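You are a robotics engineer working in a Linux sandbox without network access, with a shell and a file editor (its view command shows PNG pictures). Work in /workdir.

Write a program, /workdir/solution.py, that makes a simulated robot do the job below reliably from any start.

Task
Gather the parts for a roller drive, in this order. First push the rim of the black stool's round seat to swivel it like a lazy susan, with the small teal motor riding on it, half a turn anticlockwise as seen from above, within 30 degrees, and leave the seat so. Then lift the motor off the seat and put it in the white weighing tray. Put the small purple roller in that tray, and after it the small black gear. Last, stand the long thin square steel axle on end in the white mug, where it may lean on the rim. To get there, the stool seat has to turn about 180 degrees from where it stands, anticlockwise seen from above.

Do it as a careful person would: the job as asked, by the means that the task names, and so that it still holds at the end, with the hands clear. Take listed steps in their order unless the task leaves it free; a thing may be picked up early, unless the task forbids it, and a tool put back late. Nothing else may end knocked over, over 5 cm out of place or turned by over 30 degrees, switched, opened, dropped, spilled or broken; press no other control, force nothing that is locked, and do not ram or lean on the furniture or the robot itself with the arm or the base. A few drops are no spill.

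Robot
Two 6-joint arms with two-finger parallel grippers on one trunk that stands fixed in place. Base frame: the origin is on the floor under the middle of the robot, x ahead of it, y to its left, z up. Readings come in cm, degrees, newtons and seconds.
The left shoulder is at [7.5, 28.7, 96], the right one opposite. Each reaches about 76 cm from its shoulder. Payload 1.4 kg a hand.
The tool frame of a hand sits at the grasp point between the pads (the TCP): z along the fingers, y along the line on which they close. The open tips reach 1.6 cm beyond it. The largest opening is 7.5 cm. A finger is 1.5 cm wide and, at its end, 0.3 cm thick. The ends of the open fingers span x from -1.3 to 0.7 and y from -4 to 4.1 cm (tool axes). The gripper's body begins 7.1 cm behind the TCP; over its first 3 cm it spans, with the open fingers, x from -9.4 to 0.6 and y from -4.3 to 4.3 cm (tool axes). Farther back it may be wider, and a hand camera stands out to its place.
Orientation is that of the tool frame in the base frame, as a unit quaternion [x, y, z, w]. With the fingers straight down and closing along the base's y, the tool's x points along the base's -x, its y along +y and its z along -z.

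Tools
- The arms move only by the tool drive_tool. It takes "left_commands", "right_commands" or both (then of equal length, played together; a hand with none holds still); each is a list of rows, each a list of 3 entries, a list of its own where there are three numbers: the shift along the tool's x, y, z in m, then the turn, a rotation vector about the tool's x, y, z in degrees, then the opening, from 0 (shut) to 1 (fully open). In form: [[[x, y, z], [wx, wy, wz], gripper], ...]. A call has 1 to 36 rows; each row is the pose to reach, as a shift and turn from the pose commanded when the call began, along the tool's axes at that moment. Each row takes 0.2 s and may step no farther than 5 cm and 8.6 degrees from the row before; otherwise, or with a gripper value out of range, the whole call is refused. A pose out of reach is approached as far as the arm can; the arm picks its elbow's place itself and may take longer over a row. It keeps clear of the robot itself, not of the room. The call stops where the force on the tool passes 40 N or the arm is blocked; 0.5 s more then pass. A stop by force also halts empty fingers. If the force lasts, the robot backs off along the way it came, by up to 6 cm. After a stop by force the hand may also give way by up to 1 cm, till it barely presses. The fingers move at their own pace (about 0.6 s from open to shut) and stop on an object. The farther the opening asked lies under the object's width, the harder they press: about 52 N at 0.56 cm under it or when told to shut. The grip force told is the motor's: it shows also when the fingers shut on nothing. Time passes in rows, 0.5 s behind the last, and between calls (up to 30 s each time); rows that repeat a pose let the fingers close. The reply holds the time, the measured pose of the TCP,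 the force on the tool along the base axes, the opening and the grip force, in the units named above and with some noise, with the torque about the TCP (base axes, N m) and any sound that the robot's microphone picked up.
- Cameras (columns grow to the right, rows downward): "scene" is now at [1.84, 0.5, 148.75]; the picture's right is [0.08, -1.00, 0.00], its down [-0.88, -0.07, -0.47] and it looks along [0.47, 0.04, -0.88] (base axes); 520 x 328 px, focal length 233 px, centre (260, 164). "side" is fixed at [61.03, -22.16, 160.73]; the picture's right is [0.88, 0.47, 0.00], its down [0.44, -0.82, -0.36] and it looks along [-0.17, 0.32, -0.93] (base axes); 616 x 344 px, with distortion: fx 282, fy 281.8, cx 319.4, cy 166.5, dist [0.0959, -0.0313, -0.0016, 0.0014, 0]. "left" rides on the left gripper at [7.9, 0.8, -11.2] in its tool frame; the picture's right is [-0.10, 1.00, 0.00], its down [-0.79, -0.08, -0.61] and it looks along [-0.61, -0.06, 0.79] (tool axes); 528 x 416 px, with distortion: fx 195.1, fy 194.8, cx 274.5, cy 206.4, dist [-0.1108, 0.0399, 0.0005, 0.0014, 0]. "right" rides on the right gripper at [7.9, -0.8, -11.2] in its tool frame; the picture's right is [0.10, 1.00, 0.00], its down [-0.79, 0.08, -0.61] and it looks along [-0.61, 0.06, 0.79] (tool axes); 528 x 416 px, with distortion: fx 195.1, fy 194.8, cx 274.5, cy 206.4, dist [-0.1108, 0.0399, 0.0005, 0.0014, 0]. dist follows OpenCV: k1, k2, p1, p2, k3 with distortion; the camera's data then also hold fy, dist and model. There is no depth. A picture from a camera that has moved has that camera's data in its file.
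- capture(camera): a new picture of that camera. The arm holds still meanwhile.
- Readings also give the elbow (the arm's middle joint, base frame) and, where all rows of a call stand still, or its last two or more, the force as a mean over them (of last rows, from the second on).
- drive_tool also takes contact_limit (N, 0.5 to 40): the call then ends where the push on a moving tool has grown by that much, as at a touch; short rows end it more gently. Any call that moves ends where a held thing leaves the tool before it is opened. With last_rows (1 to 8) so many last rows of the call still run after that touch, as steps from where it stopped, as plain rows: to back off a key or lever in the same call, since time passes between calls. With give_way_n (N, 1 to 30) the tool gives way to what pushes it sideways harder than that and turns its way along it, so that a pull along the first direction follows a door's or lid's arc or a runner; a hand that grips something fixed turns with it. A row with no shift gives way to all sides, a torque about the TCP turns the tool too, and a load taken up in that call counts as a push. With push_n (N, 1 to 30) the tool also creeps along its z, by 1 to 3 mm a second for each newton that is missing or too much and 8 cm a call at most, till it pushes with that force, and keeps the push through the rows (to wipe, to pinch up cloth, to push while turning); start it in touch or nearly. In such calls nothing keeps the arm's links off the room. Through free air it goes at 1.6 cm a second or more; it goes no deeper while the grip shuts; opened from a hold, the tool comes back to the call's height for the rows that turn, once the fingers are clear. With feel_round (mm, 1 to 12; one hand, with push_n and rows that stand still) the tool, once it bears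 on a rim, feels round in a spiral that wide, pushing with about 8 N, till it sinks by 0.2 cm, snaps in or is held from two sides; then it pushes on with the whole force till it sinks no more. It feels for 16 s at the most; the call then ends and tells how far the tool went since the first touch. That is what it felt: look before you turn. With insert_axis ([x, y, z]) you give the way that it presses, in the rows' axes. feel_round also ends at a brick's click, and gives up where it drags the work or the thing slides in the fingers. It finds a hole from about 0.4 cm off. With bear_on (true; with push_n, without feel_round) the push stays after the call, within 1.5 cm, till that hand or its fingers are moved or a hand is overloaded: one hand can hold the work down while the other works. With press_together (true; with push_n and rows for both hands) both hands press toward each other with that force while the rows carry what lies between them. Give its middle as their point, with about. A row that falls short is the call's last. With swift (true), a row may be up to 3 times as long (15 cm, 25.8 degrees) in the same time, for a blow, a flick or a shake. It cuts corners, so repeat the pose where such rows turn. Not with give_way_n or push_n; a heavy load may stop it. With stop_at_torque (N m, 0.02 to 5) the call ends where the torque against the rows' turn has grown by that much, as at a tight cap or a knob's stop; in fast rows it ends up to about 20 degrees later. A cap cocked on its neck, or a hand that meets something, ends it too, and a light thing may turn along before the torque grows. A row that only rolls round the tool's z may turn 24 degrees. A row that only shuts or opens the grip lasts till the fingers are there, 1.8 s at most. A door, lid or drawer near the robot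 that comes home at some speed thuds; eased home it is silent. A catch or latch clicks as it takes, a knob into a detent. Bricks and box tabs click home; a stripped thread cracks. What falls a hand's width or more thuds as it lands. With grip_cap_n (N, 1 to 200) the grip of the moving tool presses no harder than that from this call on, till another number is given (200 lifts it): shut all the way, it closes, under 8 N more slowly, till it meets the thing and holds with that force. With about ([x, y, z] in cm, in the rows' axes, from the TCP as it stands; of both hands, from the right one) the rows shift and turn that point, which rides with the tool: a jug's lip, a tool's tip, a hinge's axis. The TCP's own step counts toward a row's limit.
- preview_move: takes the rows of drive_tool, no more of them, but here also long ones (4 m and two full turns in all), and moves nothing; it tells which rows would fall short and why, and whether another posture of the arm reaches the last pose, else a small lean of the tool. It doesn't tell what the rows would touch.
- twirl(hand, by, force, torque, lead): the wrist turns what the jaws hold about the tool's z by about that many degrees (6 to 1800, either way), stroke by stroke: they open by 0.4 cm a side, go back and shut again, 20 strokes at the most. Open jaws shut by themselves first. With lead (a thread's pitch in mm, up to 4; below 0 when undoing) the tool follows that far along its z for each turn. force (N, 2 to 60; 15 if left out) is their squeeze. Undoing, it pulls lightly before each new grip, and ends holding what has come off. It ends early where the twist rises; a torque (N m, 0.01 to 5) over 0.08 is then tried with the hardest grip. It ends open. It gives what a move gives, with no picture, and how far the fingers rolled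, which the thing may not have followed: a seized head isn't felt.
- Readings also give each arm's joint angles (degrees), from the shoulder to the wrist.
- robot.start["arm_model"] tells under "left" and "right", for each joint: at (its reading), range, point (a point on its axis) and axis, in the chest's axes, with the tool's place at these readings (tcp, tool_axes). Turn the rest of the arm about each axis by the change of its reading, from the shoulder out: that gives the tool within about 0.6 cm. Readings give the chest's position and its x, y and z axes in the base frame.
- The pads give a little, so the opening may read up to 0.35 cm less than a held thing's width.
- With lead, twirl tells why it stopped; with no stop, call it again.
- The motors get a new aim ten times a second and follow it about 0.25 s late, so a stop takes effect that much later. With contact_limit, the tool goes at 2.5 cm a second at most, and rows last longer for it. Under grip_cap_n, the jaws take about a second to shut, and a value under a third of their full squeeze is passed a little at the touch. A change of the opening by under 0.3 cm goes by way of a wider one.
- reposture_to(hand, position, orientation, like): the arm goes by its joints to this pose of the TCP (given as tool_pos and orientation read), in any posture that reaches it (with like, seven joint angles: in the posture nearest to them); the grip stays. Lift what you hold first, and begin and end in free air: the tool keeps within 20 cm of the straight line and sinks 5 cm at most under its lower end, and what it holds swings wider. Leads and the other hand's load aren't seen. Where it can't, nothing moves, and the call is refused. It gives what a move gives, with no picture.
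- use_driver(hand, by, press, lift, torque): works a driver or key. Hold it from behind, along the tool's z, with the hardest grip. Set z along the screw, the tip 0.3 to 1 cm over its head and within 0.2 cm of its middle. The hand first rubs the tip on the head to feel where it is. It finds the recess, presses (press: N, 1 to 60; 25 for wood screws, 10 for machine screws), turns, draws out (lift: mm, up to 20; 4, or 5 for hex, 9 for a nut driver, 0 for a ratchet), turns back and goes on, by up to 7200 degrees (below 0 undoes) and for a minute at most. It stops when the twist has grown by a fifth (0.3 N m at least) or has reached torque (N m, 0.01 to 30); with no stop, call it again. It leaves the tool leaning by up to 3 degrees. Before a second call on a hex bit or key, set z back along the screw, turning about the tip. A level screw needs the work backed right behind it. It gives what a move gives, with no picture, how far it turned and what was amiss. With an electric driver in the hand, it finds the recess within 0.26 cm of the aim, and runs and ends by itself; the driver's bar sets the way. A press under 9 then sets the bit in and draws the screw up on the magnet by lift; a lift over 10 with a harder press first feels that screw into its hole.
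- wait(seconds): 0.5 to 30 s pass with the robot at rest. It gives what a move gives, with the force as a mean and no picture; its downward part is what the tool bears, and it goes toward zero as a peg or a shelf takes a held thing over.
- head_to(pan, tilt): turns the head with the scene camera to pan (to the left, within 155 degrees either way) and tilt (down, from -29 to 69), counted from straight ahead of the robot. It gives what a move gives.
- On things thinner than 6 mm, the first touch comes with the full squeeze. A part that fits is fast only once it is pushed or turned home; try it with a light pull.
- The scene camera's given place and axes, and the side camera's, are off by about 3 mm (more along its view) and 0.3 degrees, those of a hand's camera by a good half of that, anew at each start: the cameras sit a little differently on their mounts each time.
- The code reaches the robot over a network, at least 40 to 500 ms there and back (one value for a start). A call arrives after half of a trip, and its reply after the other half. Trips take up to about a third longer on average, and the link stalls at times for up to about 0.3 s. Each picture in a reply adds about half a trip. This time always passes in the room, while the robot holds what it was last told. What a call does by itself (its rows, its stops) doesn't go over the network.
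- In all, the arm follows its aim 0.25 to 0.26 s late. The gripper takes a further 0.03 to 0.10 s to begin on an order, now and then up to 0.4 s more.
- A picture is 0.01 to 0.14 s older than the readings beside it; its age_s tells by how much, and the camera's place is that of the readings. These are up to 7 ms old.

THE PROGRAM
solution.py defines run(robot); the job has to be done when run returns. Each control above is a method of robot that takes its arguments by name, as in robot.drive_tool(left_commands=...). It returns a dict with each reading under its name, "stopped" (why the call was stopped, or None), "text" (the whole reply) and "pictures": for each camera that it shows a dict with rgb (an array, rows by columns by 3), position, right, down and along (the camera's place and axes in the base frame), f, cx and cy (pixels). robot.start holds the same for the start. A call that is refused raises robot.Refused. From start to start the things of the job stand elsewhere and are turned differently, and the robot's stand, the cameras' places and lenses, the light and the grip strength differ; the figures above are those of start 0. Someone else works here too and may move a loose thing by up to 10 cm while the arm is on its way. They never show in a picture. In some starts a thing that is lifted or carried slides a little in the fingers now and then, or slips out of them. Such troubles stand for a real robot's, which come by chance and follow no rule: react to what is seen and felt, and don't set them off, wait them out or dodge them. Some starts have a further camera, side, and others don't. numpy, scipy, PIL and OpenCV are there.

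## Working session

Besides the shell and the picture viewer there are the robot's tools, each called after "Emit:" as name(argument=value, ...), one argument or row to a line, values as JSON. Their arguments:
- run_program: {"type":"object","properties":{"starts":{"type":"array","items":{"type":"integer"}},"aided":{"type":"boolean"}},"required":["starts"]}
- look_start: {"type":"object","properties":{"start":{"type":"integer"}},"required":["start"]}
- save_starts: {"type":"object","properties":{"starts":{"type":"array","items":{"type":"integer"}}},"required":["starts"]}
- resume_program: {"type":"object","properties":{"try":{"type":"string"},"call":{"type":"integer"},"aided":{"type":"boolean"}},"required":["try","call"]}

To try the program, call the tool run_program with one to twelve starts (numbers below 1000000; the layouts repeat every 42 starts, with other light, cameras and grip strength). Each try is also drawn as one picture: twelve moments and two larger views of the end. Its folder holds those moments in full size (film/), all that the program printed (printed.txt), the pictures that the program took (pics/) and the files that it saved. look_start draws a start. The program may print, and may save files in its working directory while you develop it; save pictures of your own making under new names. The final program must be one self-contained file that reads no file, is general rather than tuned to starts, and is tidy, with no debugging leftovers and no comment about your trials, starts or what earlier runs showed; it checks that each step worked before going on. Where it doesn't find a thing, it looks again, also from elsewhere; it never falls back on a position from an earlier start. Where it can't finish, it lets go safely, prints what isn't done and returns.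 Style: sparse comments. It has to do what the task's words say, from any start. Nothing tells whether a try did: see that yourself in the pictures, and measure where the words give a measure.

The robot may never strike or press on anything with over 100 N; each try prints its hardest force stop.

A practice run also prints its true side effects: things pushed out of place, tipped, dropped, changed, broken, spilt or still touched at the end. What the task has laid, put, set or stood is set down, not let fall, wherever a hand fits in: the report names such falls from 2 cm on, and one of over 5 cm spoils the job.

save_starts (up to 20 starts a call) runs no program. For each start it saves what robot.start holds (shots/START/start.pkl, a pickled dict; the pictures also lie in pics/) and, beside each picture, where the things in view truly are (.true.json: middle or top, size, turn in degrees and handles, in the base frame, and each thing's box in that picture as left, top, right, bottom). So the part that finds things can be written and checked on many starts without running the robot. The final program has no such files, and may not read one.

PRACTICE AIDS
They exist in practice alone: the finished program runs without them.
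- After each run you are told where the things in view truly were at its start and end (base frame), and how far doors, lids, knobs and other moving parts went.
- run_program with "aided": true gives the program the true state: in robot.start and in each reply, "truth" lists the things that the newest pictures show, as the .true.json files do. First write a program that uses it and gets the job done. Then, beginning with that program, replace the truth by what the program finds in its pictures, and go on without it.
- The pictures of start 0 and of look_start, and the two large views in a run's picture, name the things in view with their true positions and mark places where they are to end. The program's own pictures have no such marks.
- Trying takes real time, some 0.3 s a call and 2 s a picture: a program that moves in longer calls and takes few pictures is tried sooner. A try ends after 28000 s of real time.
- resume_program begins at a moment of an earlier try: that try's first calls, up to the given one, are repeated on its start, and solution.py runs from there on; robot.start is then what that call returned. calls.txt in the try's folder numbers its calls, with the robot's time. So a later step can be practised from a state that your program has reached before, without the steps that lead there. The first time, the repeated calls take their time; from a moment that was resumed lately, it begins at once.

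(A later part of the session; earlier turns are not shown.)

```bash
cd /workdir && ls -la . src runs | head -100 && wc -l src/*.py && cat src/a_geom.py src/b_world.py
```

```text
.:
total 192
drwxr-xr-x  9 agent agent  4096 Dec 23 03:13 .
drwxr-xr-x 22 root  root   4096 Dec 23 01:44 ..
-rw-r--r--  1 agent agent  1258 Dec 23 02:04 cam.py
-rw-r--r--  1 agent agent   357 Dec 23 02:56 ed.py
-rw-r--r--  1 agent agent  2543 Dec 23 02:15 fake.py
-rw-r--r--  1 agent agent   919 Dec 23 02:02 kin.py
-rw-r--r--  1 agent agent  8725 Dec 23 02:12 lib0.py
-rw-r--r--  1 agent agent   380 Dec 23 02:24 lv.py
-rw-r--r--  1 agent agent   775 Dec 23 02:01 mont.py
drwxr-xr-x  2 agent agent  4096 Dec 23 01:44 pics
-rw-r--r--  1 agent agent  2128 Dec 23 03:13 pv.py
drwxr-xr-x 24 agent agent  4096 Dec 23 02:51 runs
drwxr-xr-x 44 agent agent  4096 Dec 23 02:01 shots
-rw-r--r--  1 agent agent 52193 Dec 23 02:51 solution.py
drwxr-xr-x  2 agent agent  4096 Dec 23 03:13 src
drwxr-xr-x  2 agent agent  4096 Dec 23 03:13 src_bak1
drwxr-xr-x  3 agent agent  4096 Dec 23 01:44 start0
-rw-r--r--  1 agent agent  1373 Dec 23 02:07 t1.py
-rw-r--r--  1 agent agent  1131 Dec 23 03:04 t10.py
-rw-r--r--  1 agent agent   360 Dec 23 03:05 t11.py
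-rw-r--r--  1 agent agent  1640 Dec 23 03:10 t12.py
-rw-r--r--  1 agent agent  1336 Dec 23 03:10 t13.py
-rw-r--r--  1 agent agent  1251 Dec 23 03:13 t14.py
-rw-r--r--  1 agent agent   712 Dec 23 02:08 t2.py
-rw-r--r--  1 agent agent  1966 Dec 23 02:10 t3.py
-rw-r--r--  1 agent agent  2100 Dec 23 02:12 t4.py
-rw-r--r--  1 agent agent  1100 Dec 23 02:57 t5.py
-rw-r--r--  1 agent agent   701 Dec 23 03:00 t6.py
-rw-r--r--  1 agent agent  1118 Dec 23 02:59 t7.py
-rw-r--r--  1 agent agent  1103 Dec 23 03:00 t8.py
-rw-r--r--  1 agent agent   894 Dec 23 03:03 t9.py
-rw-r--r--  1 agent agent   591 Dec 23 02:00 tab.py
-rw-r--r--  1 agent agent   693 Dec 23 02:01 tab2.py
drwxr-xr-x  2 agent agent  4096 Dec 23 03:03 v

runs:
total 96
drwxr-xr-x 24 agent agent 4096 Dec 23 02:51 .
drwxr-xr-x  9 agent agent 4096 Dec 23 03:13 ..
drwxr-xr-x  4 agent agent 4096 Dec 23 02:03 004_start0
drwxr-xr-x  4 agent agent 4096 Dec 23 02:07 005_start0
drwxr-xr-x  4 agent agent 4096 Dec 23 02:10 006_start0
drwxr-xr-x  4 agent agent 4096 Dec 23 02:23 007_start0
drwxr-xr-x  4 agent agent 4096 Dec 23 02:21 007_start12
drwxr-xr-x  4 agent agent 4096 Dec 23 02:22 007_start14
drwxr-xr-x  4 agent agent 4096 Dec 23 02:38 008_start1
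drwxr-xr-x  4 agent agent 4096 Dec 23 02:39 008_start10
drwxr-xr-x  4 agent agent 4096 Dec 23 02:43 008_start13
drwxr-xr-x  4 agent agent 4096 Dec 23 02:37 008_start2
drwxr-xr-x  4 agent agent 4096 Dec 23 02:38 008_start20
drwxr-xr-x  4 agent agent 4096 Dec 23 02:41 008_start23
drwxr-xr-x  4 agent agent 4096 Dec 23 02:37 008_start25
drwxr-xr-x  4 agent agent 4096 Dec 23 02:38 008_start34
drwxr-xr-x  4 agent agent 4096 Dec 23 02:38 008_start35
drwxr-xr-x  4 agent agent 4096 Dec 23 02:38 008_start37
drwxr-xr-x  4 agent agent 4096 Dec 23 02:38 008_start39
drwxr-xr-x  4 agent agent 4096 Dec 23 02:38 008_start5
drwxr-xr-x  4 agent agent 4096 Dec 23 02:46 009_start13
drwxr-xr-x  4 agent agent 4096 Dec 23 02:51 010_start13
drwxr-xr-x  4 agent agent 4096 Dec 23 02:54 011_start1
drwxr-xr-x  4 agent agent 4096 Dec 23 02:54 011_start13

src:
total 112
drwxr-xr-x 2 agent agent  4096 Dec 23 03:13 .
drwxr-xr-x 9 agent agent  4096 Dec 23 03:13 ..
-rw-r--r-- 1 agent agent  4418 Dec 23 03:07 a_geom.py
-rw-r--r-- 1 agent agent  7822 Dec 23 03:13 b_world.py
-rw-r--r-- 1 agent agent  2890 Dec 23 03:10 c_look.py
-rw-r--r-- 1 agent agent  9790 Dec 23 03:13 c_spot.py
-rw-r--r-- 1 agent agent 12191 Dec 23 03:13 c_view.py
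-rw-r--r-- 1 agent agent  6847 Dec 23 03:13 d_arm.py
-rw-r--r-- 1 agent agent  6954 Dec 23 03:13 e_room.py
-rw-r--r-- 1 agent agent  7778 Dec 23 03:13 f_eyes.py
-rw-r--r-- 1 agent agent 23798 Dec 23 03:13 g_job.py
-rw-r--r-- 1 agent agent  3976 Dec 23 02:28 x_aided.py
-rw-r--r-- 1 agent agent  1639 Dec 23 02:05 x_dev.py
-rw-r--r-- 1 agent agent   540 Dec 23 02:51 x_exp.py
  131 src/a_geom.py
  171 src/b_world.py
   46 src/c_look.py
  196 src/c_spot.py
  250 src/c_view.py
  155 src/d_arm.py
  153 src/e_room.py
  157 src/f_eyes.py
  466 src/g_job.py
   67 src/x_aided.py
   30 src/x_dev.py
   12 src/x_exp.py
 1834 total
"""Swivels the stool seat, puts motor, roller and gear in the tray and stands the axle in the mug.

Lengths are in cm and angles in degrees, in the base frame unless said otherwise.
"""
import copy

import cv2
import numpy as np
from scipy import ndimage
from scipy.spatial.transform import Rotation

UP = np.array([0.0, 0.0, 1.0])


def unit(v):
    v = np.asarray(v, float)
    return v / np.maximum(np.linalg.norm(v, axis=-1, keepdims=True), 1e-9)


def norm(v):
    return np.linalg.norm(v, axis=-1)


def hinge(x):
    return np.maximum(x, 0)


def wrap(angle, period=360.0):
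    return (angle + period / 2) % period - period / 2


def heading(angle):
    a = np.radians(angle)
    return np.stack([np.cos(a), np.sin(a), np.zeros_like(a)], -1)


def bearing(v):
    return np.degrees(np.arctan2(v[..., 1], v[..., 0]))


def at_height(p, z):
    p = np.array(p, float)
    p[..., 2] = z
    return p


def rot(axis, angle):
    """Rotation matrices about the x (0), y (1) or z (2) axis."""
    a = np.radians(np.asarray(angle, float))
    m = np.zeros(a.shape + (3, 3))
    i, j = (axis + 1) % 3, (axis + 2) % 3
    m[..., axis, axis] = 1
    m[..., i, i] = m[..., j, j] = np.cos(a)
    m[..., j, i] = np.sin(a)
    m[..., i, j] = -np.sin(a)
    return m


def rotvec(m):
    return Rotation.from_matrix(m).as_rotvec(degrees=True)


def turn(v):
    return Rotation.from_rotvec(v, degrees=True).as_matrix()


def combos(*values):
    return [g.ravel() for g in np.meshgrid(*[np.asarray(v, float) for v in values], indexing="ij")]


# Kinematics. Joints, alike for both arms: yaw, shoulder, elbow, wrist pitch, wrist yaw, roll.
SIDE = {"left": 1.0, "right": -1.0}
BASE = {hand: np.array([6.0, 30.0 * s, 96.0]) for hand, s in SIDE.items()}
SHOULDER_OUT, UPPER_ARM, FOREARM, ELBOW_BEND, WRIST_LINK = 2.0, 26.4, 25.224, 13.76, 7.4
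WRIST_TO_TCP = np.array([4.4, 0.0, 16.63])
TOOL_AHEAD = rot(1, 90)
# Near a straight elbow the readings of pose and force cannot be trusted.
SURE_ELBOW = 45.0
JOINT_LOW = np.array([-140.0, -88, 28, -88, -80, -118])
JOINT_HIGH = np.array([140.0, 118, 175, 88, 80, 118])
STRETCHED = np.cos(np.radians(JOINT_LOW[2] - ELBOW_BEND))


def links(hand, q):
    """Origin and axes of upper arm, forearm, wrist link and tool."""
    q = np.asarray(q, float)
    yaw = rot(2, q[..., 0])
    shoulder = BASE[hand] + SHOULDER_OUT * yaw[..., 0]
    upper = yaw @ rot(1, q[..., 1] - 90)
    elbow = shoulder + UPPER_ARM * upper[..., 0]
    fore = upper @ rot(1, q[..., 2] - ELBOW_BEND)
    wrist = elbow + FOREARM * fore[..., 0]
    link = fore @ rot(1, q[..., 3] + ELBOW_BEND)
    tool = link @ rot(2, q[..., 4]) @ rot(0, q[..., 5]) @ TOOL_AHEAD
    tcp = wrist + WRIST_LINK * link[..., 0] + tool @ WRIST_TO_TCP
    return (shoulder, upper), (elbow, fore), (wrist, link), (tcp, tool)


def tool_pose(hand, q):
    return links(hand, q)[3]


def solve_joints(hand, p, axes):
    """Joints for tool poses, and their least distance from a limit (negative: out of reach)."""
    w = p - axes @ WRIST_TO_TCP - BASE[hand]
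    yaw = bearing(w)
    m = rot(2, -yaw) @ axes @ TOOL_AHEAD.T
    pitch = np.arctan2(-m[..., 2, 0], m[..., 0, 0])
    side = np.degrees(np.arcsin(np.clip(m[..., 1, 0], -1, 1)))
    roll = np.degrees(np.arctan2(-m[..., 1, 2], m[..., 1, 1]))
    out = norm(w[..., :2]) - SHOULDER_OUT - WRIST_LINK * np.cos(pitch)
    high = w[..., 2] + WRIST_LINK * np.sin(pitch)
    cos = (out ** 2 + high ** 2 - UPPER_ARM ** 2 - FOREARM ** 2) / (2 * UPPER_ARM * FOREARM)
    bend = np.arccos(np.clip(cos, -1, STRETCHED))
    shoulder = np.degrees(np.arctan2(out, high) - np.arctan2(FOREARM * np.sin(bend), UPPER_ARM + FOREARM * np.cos(bend)))
    elbow = np.degrees(bend) + ELBOW_BEND
    q = np.stack([yaw, shoulder, elbow, wrap(np.degrees(pitch) + 90 - shoulder - elbow), side, roll], -1)
    slack = np.minimum((q - JOINT_LOW) * [1, 1, 2, 1, 1, 1], JOINT_HIGH - q).min(-1)
    return q, slack - 100 * hinge(cos - STRETCHED)


def hand_axes(yaw, tilt=0.0, lean=0.0):
    """Fingers down, camera behind as seen along yaw; tilt swings the fingers forward, lean to the left."""
    return rot(2, yaw) @ rot(0, lean) @ rot(1, 180 - np.asarray(tilt, float))


def wrist_axes(hand, p, pitch, swing, roll):
    """Tool axes near p with the wrist link pitched down, and the wrist swung and rolled."""
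    return rot(2, bearing(p - BASE[hand])) @ rot(1, pitch) @ rot(2, swing) @ rot(0, roll) @ TOOL_AHEAD


# The arm as spheres (x, y, z, radius) in the frames of its links. Fingers count y from their pad.
FINGER = np.array([(0.45, 0.15, 1.4, 0.2), (-1.0, 0.15, 1.4, 0.2), (0.3, 0.3, 0, 0.35), (-1.5, 0.3, 0, 0.35),
                   (0.1, 0.5, -1.4, 0.55), (-2.1, 0.5, -1.4, 0.55), (-0.1, 0.7, -2.8, 0.8), (-2.9, 0.7, -2.8, 0.8),
                   (-0.3, 0.9, -4.4, 1.0), (-4.2, 0.9, -4.4, 1.0),
                   (-0.6, 1.3, -6.5, 1.4), (-4.4, 1.3, -6.5, 1.4), (-8.0, 1.3, -6.8, 1.3)])
PALM = np.array([(x, y, -8.6, 1.8) for x in (-1.0, -4.4, -7.8) for y in (-3, 0, 3)]
                + [(-4.4, 0, -11.5, 3.4), (-4.4, 0, -16.5, 3.6), (-8.0, 0, -10.5, 2.0),
                   (1.0, 0, -12.4, 1.0), (3.5, 0, -12.4, 1.0), (6.0, 0, -12.4, 1.2),
                   (8.5, 0.8, -12.0, 1.35), (8.5, -0.8, -12.0, 1.35)])
ARM_LINKS = (np.array([(x, 0, 0, 3.8) for x in (10, 15, 20)] + [(26.4, 0, 0, 4.5)]),
             np.array([(1.4 + 23.8 * t, 0, 5.8 * (1 - t), 3.8) for t in (0, 0.17, 0.34, 0.5, 0.67, 0.84)]),
             np.array([(0, 0, 0, 4.6), (7.4, 0, 4.2, 3.7), (7.4, 0, 6.8, 3.7), (4.8, 0, 6.8, 3.2)]))
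FINGERS = 2 * len(FINGER)
FULL_OPEN = 7.5

BENCH_Z, BENCH_THICK = 74.0, 3.0
SEAT_Z, SEAT_RADIUS = 49.5, 15.0
MOTOR = np.array([6.2, 3.9, 3.3])
TRAY, TRAY_WALL, TRAY_FLOOR = np.array([12.5, 9.5, 4.5]), 0.35, 0.3
MUG_FLOOR = 0.7
AXLE_LENGTH = 20.1
OBLONGS = {"motor": MOTOR, "tray": TRAY, "axle": [AXLE_LENGTH, 0.6, 0.6]}
RADIUS = {"roller": 1.25, "gear": 2.0, "mug": 3.9, "bottle": 3.3}
CLUTTER_HEIGHT = 5.0
PARTS, TALL = ("motor", "roller", "gear"), ("mug", "bottle")
GRIP_WIDTH = {"motor": 3.9, "roller": 2.5, "gear": 3.95, "axle": 0.6}
HEIGHT = {"motor": 3.3, "roller": 2.0, "gear": 1.3, "axle": 0.6, "tray": 4.5, "mug": 9.5, "bottle": 21.6}
BODY = {"motor": np.c_[np.transpose(combos([-2.7, -1.35, 0, 1.35, 2.7], [-1.55, 0, 1.55], [-1.25, 1.25])), [0.4] * 30],
        "roller": np.c_[0.3 * heading(np.arange(0.0, 360, 90)), [1.0] * 4],
        "gear": np.c_[1.4 * heading(np.arange(0.0, 360, 36)), [0.65] * 10],
        "axle": np.c_[np.outer(np.linspace(-9.7, 9.7, 15), [1, 0, 0]), [0.35] * 15]}


def arm_spheres(hand, q, width, load=None, tool=None):
    """Centres and radii of the spheres: fingers first, the load (given in the tool frame) last."""
    frames = links(hand, q)
    tool = tool or frames[3]
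    finger = FINGER + [0, width / 2, 0, 0]
    parts = [(np.vstack([finger, finger * [1, -1, 1, 1], PALM]), tool)] + list(zip(ARM_LINKS, frames))
    if load is not None:
        parts.append((load, tool))
    centres = [o[..., None, :] + s[:, :3] @ np.swapaxes(axes, -1, -2) for s, (o, axes) in parts]
    return np.concatenate(centres, -2), np.concatenate([s[:, 3] for s, _ in parts])


# Solids are functions that give the signed distance of points.
def outside(*excess):
    return np.sqrt(sum(np.maximum(e, 0) ** 2 for e in excess)) + np.minimum(np.maximum.reduce(excess), 0)


def box(centre, size, yaw=0.0):
    def distance(p):
        d = np.abs((p - centre) @ rot(2, yaw)) - np.asarray(size) / 2
        return outside(d[..., 0], d[..., 1], d[..., 2])
    return distance


def cylinder(centre, radius, low, high):
    def distance(p):
        radial = np.hypot(p[..., 0] - centre[0], p[..., 1] - centre[1])
        return outside(radial - radius, np.abs(p[..., 2] - (low + high) / 2) - (high - low) / 2)
    return distance


def balls(centres, radii):
    def distance(p):
        square = (p ** 2).sum(-1)[..., None] - 2 * p @ centres.T + (centres ** 2).sum(-1)
        return (np.sqrt(np.maximum(square, 0)) - radii).min(-1)
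    return distance


class Thing:
    """A thing's middle and turn."""

    def __init__(self, name, pos, yaw=0.0):
        self.name, self.pos, self.yaw = name, np.array(pos, float), float(yaw)

    def place(self, local):
        return self.pos + np.asarray(local) @ rot(2, self.yaw).T

    def local(self, p):
        return (p - self.pos) @ rot(2, self.yaw)

    def swung(self, pivot, angle, shift=0.0):
        return Thing(self.name, pivot + rot(2, angle) @ (self.pos - pivot) + shift, self.yaw + angle)

    def corners(self, spare=0.0):
        if self.name in OBLONGS:
            flat = np.transpose(combos([-1, 1], [-1, 1], [0])) * (np.array(OBLONGS[self.name]) / 2 + spare)
        else:
            flat = heading(np.arange(0.0, 360, 30)) * (RADIUS[self.name] + spare)
        return self.place(np.vstack([flat + k * (HEIGHT[self.name] / 2 + spare) * UP for k in (-1, 1)]))

    def distance(self, p):
        half = HEIGHT[self.name] / 2
        if self.name == "tray":
            x, y, z = np.moveaxis(np.abs(self.local(p)) - TRAY / 2, -1, 0)
            return outside(np.abs(outside(x, y) + TRAY_WALL / 2) - TRAY_WALL / 2, z)
        if self.name in OBLONGS:
            return box(self.pos, OBLONGS[self.name], self.yaw)(p)
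        d = cylinder(self.pos, RADIUS[self.name], self.pos[2] - half, self.pos[2] + half)(p)
        if self.name == "mug":
            d = np.minimum(d, box(self.place([5.7, 0, 0.5]), [4, 2, 7], self.yaw)(p))
        return d


TRUNK = [box([3.0, 0, 86.8], [25.2, 82, 5]), cylinder([0, 0], 6.0, 0, 160)]


def gaps(solids, centres, radii):
    return np.minimum.reduce([solid(centres) for solid in solids]) - radii


def plan_path(start, goal, clearance, margin=2.5):
    """Joint waypoints that keep the margin, or near the two ends as much of it as these have."""
    weight = np.array([0.9, 0.9, 0.7, 0.45, 0.35, 0.25])
    ends = np.array([start, goal], float)
    at_ends = clearance(ends) - 0.3

    def length(a, b):
        return norm((a - b) * weight)

    def free(a, b):
        q = np.linspace(a, b, int(length(a, b) / 1.2) + 2)
        need = np.minimum((at_ends + 0.1 * length(q[:, None], ends)).min(1), margin)
        return bool((clearance(q) >= need).all())

    if free(*ends):
        return list(ends)
    rng = np.random.default_rng(0)
    trees = [[[ends[0]]], [[ends[1]]]]
    for step in range(3000):
        mine, other = trees[step % 2], trees[1 - step % 2]
        around = ends[0] + rng.random() * (ends[1] - ends[0])
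        aim = np.clip(around + rng.normal(0, rng.choice([15, 40]), 6), JOINT_LOW + 4, JOINT_HIGH - 4)
        aim[2] = max(aim[2], SURE_ELBOW)
        branch = mine[np.argmin(length(np.array([b[-1] for b in mine]), aim))]
        aim = branch[-1] + (aim - branch[-1]) * min(1, rng.choice([8, 25]) / max(length(branch[-1], aim), 1e-6))
        if not free(branch[-1], aim):
            continue
        mine.append(branch + [aim])
        facing = other[np.argmin(length(np.array([b[-1] for b in other]), aim))]
        if free(aim, facing[-1]):
            path = (mine[-1] + facing[::-1])[::-1 if step % 2 else 1]
            break
    else:
        return None
    for _ in range(60):
        i, j = sorted(rng.choice(len(path) - 1, 2, replace=False))
        a, b = (path[k] + rng.random() * (path[k + 1] - path[k]) for k in (i, j))
        if free(a, b):
            path = path[:i + 1] + [a, b] + path[j + 1:]
    return path


def search(cost, low, high, count=700, rounds=8, like=None, leeway=0):
    """Arguments between low and high, and within the leeway of earlier ones, with the least cost; and that cost."""
    rng = np.random.default_rng(0)
    low, high = np.array(low, float), np.array(high, float)
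    if like is not None:
        low, high, count = np.maximum(low, like - leeway), np.minimum(high, like + leeway), count // 2
    x = rng.uniform(low, high, (6 * count, len(low)))
    for k in range(rounds):
        costs = cost(*x.T)
        elite = x[np.argsort(costs)[:count // 20]]
        spread = (high - low) * 0.1 * 0.05 ** (k / (rounds - 1))
        x = elite[rng.integers(len(elite), size=count)] + rng.normal(size=(count, len(low))) * spread
        x = np.vstack([elite, np.clip(x, low, high)])
    return elite[0], float(costs.min())
```

```bash
cd /workdir && cat src/c_view.py src/c_look.py
```

```text
# Pictures. Each cue is a field of complex numbers whose angle tells the direction across an edge or a line.
DARKER, BLUER, EDGE, BRIGHT_LINE, DARK_LINE = range(5)


def blur(image, sigma):
    return cv2.GaussianBlur(image, (0, 0), sigma) if sigma else image


def slope(image):
    dy, dx = np.gradient(image)
    return dx + 1j * dy


def saturate(field, power, floor=2.0):
    """Scales a field to about one on clear edges and to little in the grain."""
    energy = (np.abs(field) ** (2 / power)).astype(np.float32)
    return field / (1.8 * blur(energy, 1.5) + floor * np.median(energy) + 1e-3) ** (power / 2)


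def aligned(old, new, mask):
    """The old picture, moved by the little that the camera has drifted."""
    greys = [rgb.mean(2).astype(np.uint8) for rgb in (old, new)]
    corners = cv2.goodFeaturesToTrack(greys[0], 150, 0.01, 8, mask=mask)
    if corners is None or len(corners) < 10:
        return old
    drift, _ = cv2.estimateAffine2D(corners, cv2.calcOpticalFlowPyrLK(*greys, corners, None)[0], ransacReprojThreshold=0.7)
    return old if drift is None else cv2.warpAffine(old, drift, mask.shape[::-1], flags=cv2.INTER_CUBIC, borderMode=cv2.BORDER_REPLICATE)


class View:
    """A picture with its camera, the parts of it that the robot hides, and its cues."""

    def __init__(self, picture):
        self.rgb = np.asarray(picture["rgb"], np.float32)
        self.pos = np.array(picture["position"], float)
        self.axes = np.array([picture["right"], picture["down"], picture["along"]], float).T
        self.focal = np.array([picture["f"], picture.get("fy") or picture["f"]])
        self.middle = np.array([picture["cx"], picture["cy"]]) - 0.5
        self.dist = np.zeros(5) if picture.get("dist") is None else np.array(picture["dist"], float)
        self.open = np.ones(self.rgb.shape[:2], np.uint8)
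        self.fields = {}

    def project(self, p):
        """Pixels as column + i row."""
        x, y, z = np.moveaxis(((p - self.pos) @ self.axes).astype(np.float32), -1, 0)
        z = np.maximum(z, 0.25 * np.hypot(x, y) + 1e-6)
        x, y = x / z, y / z
        if self.dist.any():
            k1, k2, p1, p2, k3 = self.dist.tolist()
            r2 = x * x + y * y
            k = 1 + r2 * (k1 + r2 * (k2 + r2 * k3)) + 2 * (p1 * y + p2 * x)
            x, y = x * k + p2 * r2, y * k + p1 * r2
        (fx, fy), (cx, cy) = self.focal.tolist(), self.middle.tolist()
        return cx + fx * x + 1j * (cy + fy * y)

    def hull(self, p):
        pixels, mask = self.project(p).ravel(), np.zeros_like(self.open)
        return cv2.fillConvexPoly(mask, cv2.convexHull(np.c_[pixels.real, pixels.imag].round().astype(np.int32)), 1)

    def hide(self, centres, radii, as_one=False):
        ahead = (centres - self.pos) @ self.axes[:, 2] > radii
        centres, radii = centres[ahead], radii[ahead]
        across = unit(np.cross(centres - self.pos, self.axes[:, 1]))
        frames = np.stack([across, unit(np.cross(centres - self.pos, across))], 1)
        rims = centres[:, None] + radii[:, None, None] * (ring(1, 12)[:, :2] @ frames)
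        for rim in [rims] if as_one and rims.size else rims:
            self.open &= 1 - self.hull(rim)

    def but(self, **changes):
        view = copy.copy(self)
        vars(view).update(changes, fields={})
        return view

    def within(self, p):
        return self.but(open=self.open & self.hull(p))

    def without(self, p):
        p = p[(p - self.pos) @ self.axes[:, 2] > 0.3]
        return self.but(open=self.open & (1 - self.hull(p))) if len(p) else self

    def news(self, before):
        """A view that is dark where this one differs from an earlier one."""
        old = aligned(before.rgb, self.rgb, self.open & before.open)
        change = norm(blur(self.rgb - old * np.median((self.rgb + 1) / (hinge(old) + 1), (0, 1)), 0.7))
        grey = 200 / (1 + (change / (8 + 3 * np.median(change))) ** 2)
        return self.but(rgb=np.dstack([grey] * 3).astype(np.float32), open=self.open & before.open)

    @staticmethod
    def sample(image, pixels):
        pixels = np.atleast_2d(pixels)
        return cv2.remap(image, pixels.real.astype(np.float32), pixels.imag.astype(np.float32), cv2.INTER_LINEAR)

    def colours(self, p):
        return self.sample(self.rgb, self.project(p)).reshape(p.shape)

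    def shows(self, p):
        return self.sample(self.open, self.project(p)).reshape(p.shape[:-1]) > 0

    def cue(self, kind):
        grey = blur(self.rgb.mean(2), 0.8)
        red, _, blue = np.moveaxis(blur(self.rgb, 1.1), 2, 0)
        tint = 200 * (blue - red) / (blue + red + 100)
        if kind == DARKER:
            return saturate(slope(grey), 1)
        if kind == BLUER:
            return saturate(-slope(tint), 1)
        if kind == EDGE:
            return saturate(slope(grey) ** 2 + slope(2 * tint) ** 2, 2)
        dx, dy = slope(slope(grey).real), slope(slope(grey).imag)
        bend, sign = dx + 1j * dy, 1 if kind == DARK_LINE else -1
        return saturate(sign * bend, 1) * np.clip(sign * (dx.real + dy.imag) / (np.abs(bend) + 1e-6), 0, 1)

    def field(self, kind, sigma):
        if (kind, sigma) not in self.fields:
            if sigma:
                gain = np.hypot(1, sigma / 1.4)
                field = blur(self.field(kind, 0), sigma) * np.float32([gain, gain, 1])
            else:
                cue = self.cue(kind) * self.open
                field = np.dstack([cue.real, cue.imag, self.open]).astype(np.float32)
            self.fields[kind, sigma] = field
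        return self.fields[kind, sigma]


def ring(radius, count=20, z=0.0):
    return at_height(radius * heading(np.arange(count) * 360 / count), z)


def oblong(x0, x1, width, z=0.0):
    return np.array([[x0, -width / 2, z], [x1, -width / 2, z], [x1, width / 2, z], [x0, width / 2, z]])


def pieces(start, end, left, right, spacing):
    """An edge between two faces, cut into short pieces: middle, direction and the faces' normals."""
    count = max(1, int(round(norm(end - start) / spacing)))
    step = (end - start) / count
    return [(start + (k + 0.5) * step, step, left, right) for k in range(count)]


def loop(corners, spacing, normal=UP):
    """The border of a patch, seen whenever the patch faces the camera."""
    return [piece for a, b in zip(corners, np.roll(corners, -1, 0)) for piece in pieces(a, b, normal, 0 * UP, spacing)]


def prism(corners, low, high, spacing):
    """The edges of an upright prism, seen where they lie on its silhouette."""
    after = np.roll(corners, -1, 0)
    sides = unit(np.cross(after - corners, UP))
    edges = []
    for a, b, side, next_side in zip(corners, after, sides, np.roll(sides, -1, 0)):
        edges += pieces(a + high * UP, b + high * UP, UP, side, spacing)
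        edges += pieces(a + low * UP, b + low * UP, side, -UP, spacing)
        edges += pieces(b + low * UP, b + high * UP, side, next_side, spacing)
    return edges


class Outline:
    """How a thing looks: groups of edge pieces, each with the weights of the cues expected along it."""

    def __init__(self, *groups):
        self.groups = [(np.array(edges).transpose(1, 0, 2), cues) for edges, cues in groups]
        self.radius = max(norm(edges[0]).max() for edges, _ in self.groups)

    def score(self, view, pos, axes, sigma=0.0):
        """Near one for a clear match and near nought for none, for each of the poses."""
        to_base = np.swapaxes(axes, -1, -2)
        eye = (view.pos - pos)[:, None] @ axes
        total = length = 0.0
        for (points, steps, left, right), cues in self.groups:
            side = (eye[:, 0] @ left.T > (points * left).sum(1)) * np.float32(1) - (eye[:, 0] @ right.T > (points * right).sum(1))
            seen = side.any(0)
            a, b = (view.project(pos[:, None] + (points + k * steps)[seen] @ to_base) for k in (-0.5, 0.5))
            outward = 1j * (b - a) * side[:, seen]
            size = np.minimum(np.abs(outward), 40)
            outward /= np.abs(outward) + 1e-6
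            for kind, weight in cues.items():
                found = view.sample(view.field(kind, sigma), (a + b) / 2) if seen.any() else np.zeros(a.shape + (3,))
                across = outward if kind in (DARKER, BLUER) else outward ** 2
                total += weight * (size * (found[..., 0] * across.real + found[..., 1] * across.imag)).sum(1)
                length += abs(weight) * (size * (0.25 + 0.75 * found[..., 2])).sum(1)
        return total / (length + 1e-6)


def climb(score, pos, axes, moves, sigmas, tries=40, keep=4):
    """Improves several poses by ever smaller random moves (rows of shift and turn, each about a pixel). Best first."""
    rng = np.random.default_rng(0)
    for k, sigma in enumerate(sigmas):
        size = 1.2 * sigma if sigma else 0.12 * (len(sigmas) - k + 1)
        twist = rng.normal(size=(len(pos), tries, len(moves))) * rng.uniform(0.2, 1.3, (tries, 1)) * size @ moves
        twist[:, 0] = 0
        new_pos = (pos[:, None] + twist[..., :3]).reshape(-1, 3)
        new_axes = turn(twist[..., 3:].reshape(-1, 3)) @ np.repeat(axes, tries, 0)
        scores = score(new_pos, new_axes, sigma)
        best = scores.reshape(-1, tries).argmax(1) + tries * np.arange(len(pos))
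        best = best[np.argsort(-scores[best])][:max(keep, int(0.85 * len(best)))]
        pos, axes = new_pos[best], new_axes[best]
    return scores[best], pos, axes


def peaks(scores, spots, apart, count):
    found = []
    while len(found) < count and scores.max() > -np.inf:
        found.append(np.argmax(scores))
        scores = np.where(norm(spots - spots[found[-1]]) < apart, -np.inf, scores)
    return found


def sweep(view, outline, spots, yaws=(0.0,), count=16):
    """The best matches of an upright outline near any of the spots, as (score, position, yaw)."""
    spots = spots[view.shows(spots)]
    if not len(spots):
        return []
    scores = np.array([np.concatenate([outline.score(view, part, rot(2, yaw), 1.2)
                                       for part in np.array_split(spots, len(spots) // 2000 + 1)]) for yaw in yaws])
    starts = peaks(scores.max(0), spots, 1.5, count)
    pixel = norm(spots[starts[0]] - view.pos) / view.focal[0]
    moves = pixel * np.array([[1, 0, 0, 0, 0, 0], [0, 1, 0, 0, 0, 0], [0, 0, 0, 0, 0, 70 / outline.radius * (len(yaws) > 1)]])
    scores, pos, axes = climb(lambda *pose: outline.score(view, *pose), spots[starts],
                              rot(2, np.asarray(yaws)[scores.argmax(0)[starts]]), moves, [1.2, 1.2, 0.6, 0.6, 0, 0, 0], keep=count)
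    return list(zip(scores, pos, bearing(axes[..., 0])))


def match_close(view, outline, pos, axes, tcp, leeway, free_yaw):
    """Score of a thing seen from a hand, and the shift and skew of the hand that explain where it shows."""
    def error(seen_pos, seen_axes):
        skew = axes @ np.swapaxes(seen_axes, -1, -2)
        return pos - tcp - (skew @ (seen_pos - tcp)[..., None])[..., 0], skew

    def score(seen_pos, seen_axes, sigma):
        shift, skew = error(seen_pos, seen_axes)
        doubt = norm(shift / leeway) ** 2 + norm(rotvec(skew) / [3 * leeway[2], 3 * leeway[2], 3 + free_yaw]) ** 2
        return outline.score(view, seen_pos, seen_axes, sigma) - doubt / 120

    far, sight = norm(pos - view.pos), unit(pos - view.pos)
    pixel = far / view.focal[0]
    across = unit(np.cross(view.axes[:, 1], sight))
    frame = np.array([across, np.cross(sight, across), sight])
    steps = np.arange(-3.6, 3.7, 3 * pixel)
    spots = pos + np.transpose(combos(steps, steps, [-1.5, 0, 1.5])) @ frame
    turned = rot(2, np.unique([-free_yaw, 0, free_yaw])) @ axes
    scores = np.array([score(spots, a, 2.4) for a in turned])
    starts = peaks(scores.max(0), spots, 7 * pixel, 12)
    moves = np.zeros((6, 6))
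    moves[:3, :3] = frame * pixel * np.array([[1], [1], [far / outline.radius]])
    moves[3:, 3:] = np.eye(3) * min(70 * pixel / outline.radius, 1.5)
    _, seen_pos, seen_axes = climb(score, spots[starts], turned[scores.argmax(0)[starts]], moves,
                                   [2.4] * 4 + [1.2] * 6 + [0.6] * 4 + [0] * 4, tries=60, keep=3)
    return (outline.score(view, seen_pos[:1], seen_axes[:1])[0], *error(seen_pos[0], seen_axes[0]))


def block(size, spacing):
    return prism(oblong(-size[0] / 2, size[0] / 2, size[1]), -size[2] / 2, size[2] / 2, spacing)


def girdle(corners, spacing):
    """A level line round a prism, seen on the sides that face the camera."""
    return [piece for a, b in zip(corners, np.roll(corners, -1, 0)) for piece in pieces(a, b, np.cross(b - a, UP), 0 * UP, spacing)]


def stripe(x0, x1):
    return pieces(heading(0.0) * x0, heading(0.0) * x1, UP, 0 * UP, 0.7)


def handle_edges():
    angles = np.radians(np.linspace(-90, 90, 9))
    bow = np.c_[4.2 + 3.0 * np.cos(angles), 0 * angles, 0.3 + 3.1 * np.sin(angles)]
    return [piece for a, b in zip(bow, bow[1:]) for piece in pieces(a, b, unit([0.6, 0, 1]), 0 * UP, 2)]


MOTOR_EDGES = ([piece for piece in prism(oblong(-3.1, 2.3, 3.57), -1.64, 1.58, 0.8) if piece[0][0] < 2.29]
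               + [piece for piece in prism(oblong(2.3, 3.1, 3.88), -1.65, 1.65, 0.8) if piece[0][0] > 2.31])
AXLE_TOP = loop(oblong(-AXLE_LENGTH / 2, AXLE_LENGTH / 2, 0.64, 0.32), 0.8)
OUTLINES = {
    "seat": Outline((prism(ring(SEAT_RADIUS, 40), -1.0, 2.3, 3), {DARKER: 1})),
    "bench": Outline((loop(oblong(0, 1, 110), 2)[-55:], {DARKER: -1}), (loop(oblong(0, 1, 110, -BENCH_THICK), 2)[-55:], {EDGE: 0.6})),
    "far tray": Outline((block(TRAY, 1.5), {EDGE: 0.5, BLUER: 0.5}), (loop(oblong(-6.13, 6.13, 9.26, 2.25), 1.2), {BRIGHT_LINE: 1.3})),
    "motor": Outline((MOTOR_EDGES, {EDGE: 0.8, BLUER: 0.2}),
                     (loop(oblong(-3.1, 2.3, 3.57, 1.58), 0.8), {EDGE: 0.3, BLUER: 0.2}),
                     (loop(oblong(2.3, 3.1, 3.88, 1.65), 0.8), {DARKER: -0.5}),
                     (loop(oblong(-1.27, 0.55, 2.69, 1.58), 0.6), {DARKER: -1.5})),
    "roller": Outline((prism(ring(1.16, 16), -0.87, 0.87, 0.7), {DARKER: 1})),
    "gear": Outline((prism(ring(1.96), -0.56, 0.56, 0.7), {DARKER: 1})),
    "axle": Outline((AXLE_TOP, {BLUER: 1}), ([piece for piece in AXLE_TOP if piece[1][1]], {BLUER: 2}),
                    ([piece for piece in block([AXLE_LENGTH, 0.64, 0.64], 0.8) if piece[1][1]], {DARKER: 3})),
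    "axle end": Outline((stripe(0.5, 10), {DARK_LINE: 1}), (stripe(10, 19.5), {DARK_LINE: 0.3}), (stripe(-3.5, -1), {DARK_LINE: -1.5}),
                        (loop(oblong(0, 10, 1.3), 0.7), {BLUER: 0.4}), (loop(oblong(0, 10, 0.6), 0.7)[-1:], {DARKER: 6})),
    "tray": Outline((block(TRAY, 1.2), {EDGE: 0.6, BLUER: 0.4}),
                    (loop(oblong(-6.13, 6.13, 9.26, 2.25), 1.2), {BRIGHT_LINE: 0.8}),
                    (loop(oblong(-6.0, 6.0, 9.0, 2.25), 1.2), {DARKER: 0.5}),
                    (girdle(oblong(-6.25, 6.25, 9.5, -2.0), 1.2), {DARK_LINE: 0.5})),
    "mug": Outline((prism(ring(RADIUS["mug"]), -4.75, 4.75, 2.4), {EDGE: 0.5}), (loop(ring(3.4, z=4.75), 2), {DARKER: 1}),
                   (loop(ring(3.75, z=4.75), 2), {BRIGHT_LINE: 1})),
    "handle": Outline((handle_edges(), {BRIGHT_LINE: 1})),
}
```

```bash
cd /workdir && cat src/c_spot.py
```

```text
def grid(xs, ys, z=0.0):
    return np.stack(np.broadcast_arrays(np.asarray(xs)[:, None], np.asarray(ys), z), -1)


def disc(centre, radius, step):
    steps = np.arange(-radius, radius + step, step)
    spots = grid(steps, steps).reshape(-1, 3)
    return centre + spots[norm(spots) <= radius]


def best_of(options, least):
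    score, thing = max(options, key=lambda option: option[0], default=(0, None))
    return thing if score > least else None


def tone(view, inside, around):
    """Brightness and purpleness of some points against those around."""
    red, green, blue = view.colours(inside).mean(0) / (np.percentile(view.colours(around), 70, axis=0) + 1)
    return (red + green + blue) / 3, (red + blue) / 2 - green


def pale(view, spots, radius):
    """The spots whose near side is mostly about as bright as the bench."""
    spots = spots[view.shows(spots)]
    if not len(spots):
        return spots
    near = spots + radius * unit((view.pos - spots) * [1, 1, 0]) - 1.5 * UP
    grey = view.colours(near[:, None] + ring(radius, 10)).mean(-1)
    return spots[np.mean(grey > 0.55 * np.percentile(grey, 65), 1) > 0.65]


def spot_seat(view):
    spots = grid(np.arange(10, 85, 1.2), np.arange(-70, 70, 1.2), SEAT_Z - 3.2).reshape(-1, 3)
    return next((pos for score, pos, _ in sweep(view, OUTLINES["seat"], spots) if score > 0.48), None)


def spot_bench(view, seat):
    """Direction of the bench and distance of its front edge, which runs somewhere near the seat."""
    def score(yaw, beyond, sigma):
        return OUTLINES["bench"].score(view, at_height(seat, BENCH_Z) + beyond[:, None] * heading(yaw), rot(2, yaw), sigma)

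    yaws, beyonds = combos(np.arange(-80, 80, 1), np.arange(-12, 25, 0.7))
    i = np.argmax(score(yaws, beyonds, 1.2))
    yaws, beyonds = combos(yaws[i] + np.arange(-1.5, 1.6, 0.15), beyonds[i] + np.arange(-1.5, 1.6, 0.1))
    scores = score(yaws, beyonds, 0)
    i = np.argmax(scores)
    return (yaws[i], seat @ heading(yaws[i]) + beyonds[i]) if scores[i] > 0.5 else None


def spot_tray(view, spots):
    for score, pos, yaw in sweep(view, OUTLINES["far tray"], pale(view, spots, 3.0), np.arange(0, 180, 10))[:1]:
        if score > 0.35:
            return Thing("tray", pos, yaw)


def spot_mug(view, spots):
    for score, pos, _ in sweep(view, OUTLINES["mug"], pale(view, spots, 2.5))[:1]:
        if score > 0.52:
            behind = bearing(pos - view.pos)
            yaws = behind + np.arange(40, 321, 2)
            scores = OUTLINES["handle"].score(view.without(pos + ring(4.4, z=4.75)), np.tile(pos, (len(yaws), 1)), rot(2, yaws))
            return Thing("mug", pos, yaws[np.argmax(scores)] if scores.max() > 0.27 else behind)


def spot_motor(view, spots):
    for score, pos, yaw in sweep(view, OUTLINES["motor"], spots, np.arange(0, 360, 20))[:1]:
        if score > 0.42:
            return Thing("motor", pos, yaw)


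def spot_wheel(view, spots, name):
    radius = RADIUS[name]
    options = []
    for score, pos, _ in sweep(view, OUTLINES[name], spots):
        bright, purple = tone(view, disc(pos, 0.85 * radius, 0.25), pos + ring(radius + 2))
        if (purple > 0.008 and purple + bright / 10 > 0.05) if name == "roller" else (purple < 0.02 and bright < 0.42):
            options.append((score, Thing(name, pos)))
    return best_of(options, 0.8)


def spot_axle(view, spots):
    spots = spots[norm(view.sample(view.field(DARK_LINE, 0), view.project(spots))[0, :, :2]) > 0.5]
    options = []
    for score, end, yaw in sweep(view, OUTLINES["axle end"], spots, np.arange(0, 360, 5), count=30):
        axle = Thing("axle", end + AXLE_LENGTH / 2 * heading(yaw), yaw)
        grey = view.colours(axle.place(grid(np.linspace(-9.5, 9.5, 30), [-2, 0, 2]))).mean(-1)
        bench = np.percentile(grey[:, ::2], 75)
        gaps_in_it, crowded = np.mean(grey[:, 1] > 0.9 * bench), np.mean(grey[:8, ::2] < 0.75 * bench)
        options.append((score - gaps_in_it - 0.3 * crowded, axle))
    return best_of(options, 0.4)


def spot_bottle(view, spots):
    """A bottle on any of the spots, known by its small yellow cap."""
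    red, green, blue = np.moveaxis(view.rgb / np.median(view.colours(spots), 0), 2, 0)
    yellow = (np.minimum(red, 1.2 * green) - blue > 0.4) & (view.open > 0)
    _, _, stats, middles = cv2.connectedComponentsWithStats(cv2.dilate(yellow.astype(np.uint8), np.ones((3, 3))))
    caps = at_height(spots, BENCH_Z + HEIGHT["bottle"] - 0.6)
    pixels = view.project(caps)
    for (_, _, width, height, _), (column, row) in zip(stats[1:], middles[1:]):
        miss = np.abs(pixels - column - 1j * row)
        cap = caps[np.argmin(miss)]
        size = (np.array([width, height]) - 2) * ((cap - view.pos) @ view.axes[:, 2]) / view.focal
        if miss.min() < 2 and 2.4 < size.min() and size.max() < 4.6:
            return Thing("bottle", at_height(cap, BENCH_Z + HEIGHT["bottle"] / 2))


def spot_in_tray(view, tray, name, others):
    """A part in the tray by its colour, however it lies."""
    view = view.within(tray.place(oblong(-5.9, 5.9, 8.8, TRAY[2] / 2)))
    for thing in others:
        view = view.without(thing.corners(0.1))
    if not view.open.any():
        return None
    red, green, blue = np.moveaxis(blur(view.rgb, 1) / np.percentile(view.rgb[view.open > 0], 65, axis=0), 2, 0)
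    grey = (red + green + blue) / 3
    purple, teal = (red + blue) / 2 - green > 0.065 * (grey + 0.3), (green + blue) / 2 - red > 0.1 * (grey + 0.3)
    patch = {"motor": teal & ~purple, "roller": purple, "gear": (grey < 0.52) & ~purple & ~teal}[name]
    room, z = TRAY[:2] / 2 - GRIP_WIDTH[name] / 2, TRAY_FLOOR + (HEIGHT[name] - TRAY[2]) / 2
    spots = tray.place(grid(*(np.arange(-r, r, 0.3) for r in room), z).reshape(-1, 3))
    body = view.project(spots[:, None] + disc(0 * UP, GRIP_WIDTH[name] / 2, 0.25))
    fill = view.sample(((1.3 * patch - 0.3) * view.open).astype(np.float32), body).mean(1)
    print("    in tray", name, round(fill.max(), 2))  # DEBUG
    if fill.max() > 0.1:
        return (name == "motor" and spot_motor(view, spots)) or Thing(name, spots[fill > 0.9 * fill.max()].mean(0))


def pointing(way):
    z = unit(way)
    y = unit(np.cross(z, [1.0, 0, 0]))
    return np.stack([np.cross(y, z), y, z], -1)


def streak(news, start, way, reach):
    """How clearly each stretch of a line shows as a new thin streak, from nought to one."""
    p = start[:, None] + reach[:, None] * way[:, None]
    aside = unit(np.cross(way, start - news.pos))[:, None] * (0.5 + 2 * norm(p - news.pos)[..., None] / news.focal[0])
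    left, right, *middle = (news.colours(p + k * aside)[..., 0] for k in (-1, 1, -0.25, 0.25))
    return (np.minimum(left, right) - np.mean(middle, 0)) / 200 * news.shows(p)


def match_hanging(views, foot, top):
    """The scores in each view of a rod that is expected from foot to top, its foot and its way down."""
    def seen(news, feet, axes):
        along = streak(news, feet, axes[..., 2], np.arange(-3.75, 12, 0.5))
        return (along[:, 8:] @ np.linspace(1.5, 0.5, 24) - along[:, :8].sum(1)) / 24

    def score(feet, axes, _=0):
        doubt = norm((feet - foot) / 3) ** 2 + norm((feet + norm(top - foot) * axes[..., 2] - top) / 1.5) ** 2
        return sum(seen(news, feet, axes) for news in views) - doubt / 20

    rng = np.random.default_rng(0)
    feet = foot + rng.normal(size=(12000, 3)) * [2.5, 2.5, 1.2]
    axes = pointing(top + rng.normal(size=feet.shape) * 1.3 - feet)
    starts = peaks(score(feet, axes), feet, 0.8, 20)
    _, feet, axes = climb(score, feet[starts], axes[starts], np.diag([0.3, 0.3, 0.5, 1.5, 1.5, 0]), [1.2] * 6 + [0.6] * 3 + [0] * 3)
    return [seen(news, feet[:1], axes[:1])[0] for news in views], feet[0], -axes[0, :, 2]


def standing_score(news, mug):
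    """How clearly a rod shows that sticks out of the mug."""
    spot, aside, lean = combos(np.arange(0, 360, 6), np.arange(-40, 41, 10), np.arange(2, 40, 2))
    start, way = mug.pos + HEIGHT["mug"] / 2 * UP + 3 * heading(spot), (rot(2, spot + aside) @ rot(1, lean))[..., 2]
    broadside = norm(np.cross(way, unit(start - news.pos))) > 0.35
    return (streak(news, start, way, np.arange(0, 8, 0.5)).mean(1) * broadside).max()


SPOTTERS = {"tray": spot_tray, "mug": spot_mug, "motor": spot_motor, "axle": spot_axle, "bottle": spot_bottle,
            "roller": lambda view, spots: spot_wheel(view, spots, "roller"),
            "gear": lambda view, spots: spot_wheel(view, spots, "gear")}


class Clutter:
    """What else is on the bench, as a solid: taken to be low beside the job's things and tall farther off."""

    def __init__(self, view, corner, yaw):
        self.corner, self.axes = corner, rot(2, yaw)
        self.spots = corner + grid(np.arange(56.0), np.arange(180.0)) @ self.axes.T
        colours, shown = view.colours(self.spots), view.shows(self.spots)
        colours = colours / np.median(colours[shown], 0)
        odd = shown & ((colours.mean(-1) < 0.55) | (np.ptp(colours, axis=-1) > 0.2))
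        self.heights, self.field = 30.0 * ndimage.binary_opening(odd, np.ones((2, 2))), None

    def leave_out(self, view, thing):
        itself = view.sample(view.hull(thing.corners(0.7)), view.project(self.spots))
        away = thing.distance(at_height(self.spots, thing.pos[2])) if thing.name != "bottle" else np.inf
        self.heights, self.field = np.minimum(self.heights * (1 - itself), CLUTTER_HEIGHT + hinge(away - 16)), None

    def __call__(self, p):
        if self.field is None:
            self.field = ndimage.distance_transform_edt(np.arange(40) >= self.heights[..., None]) - 0.7
        cells = (p - self.corner) @ self.axes
        within = np.clip(cells, 0, np.array(self.field.shape) - 1)
        return ndimage.map_coordinates(self.field, np.moveaxis(within, -1, 0), order=1) + norm(cells - within)
```

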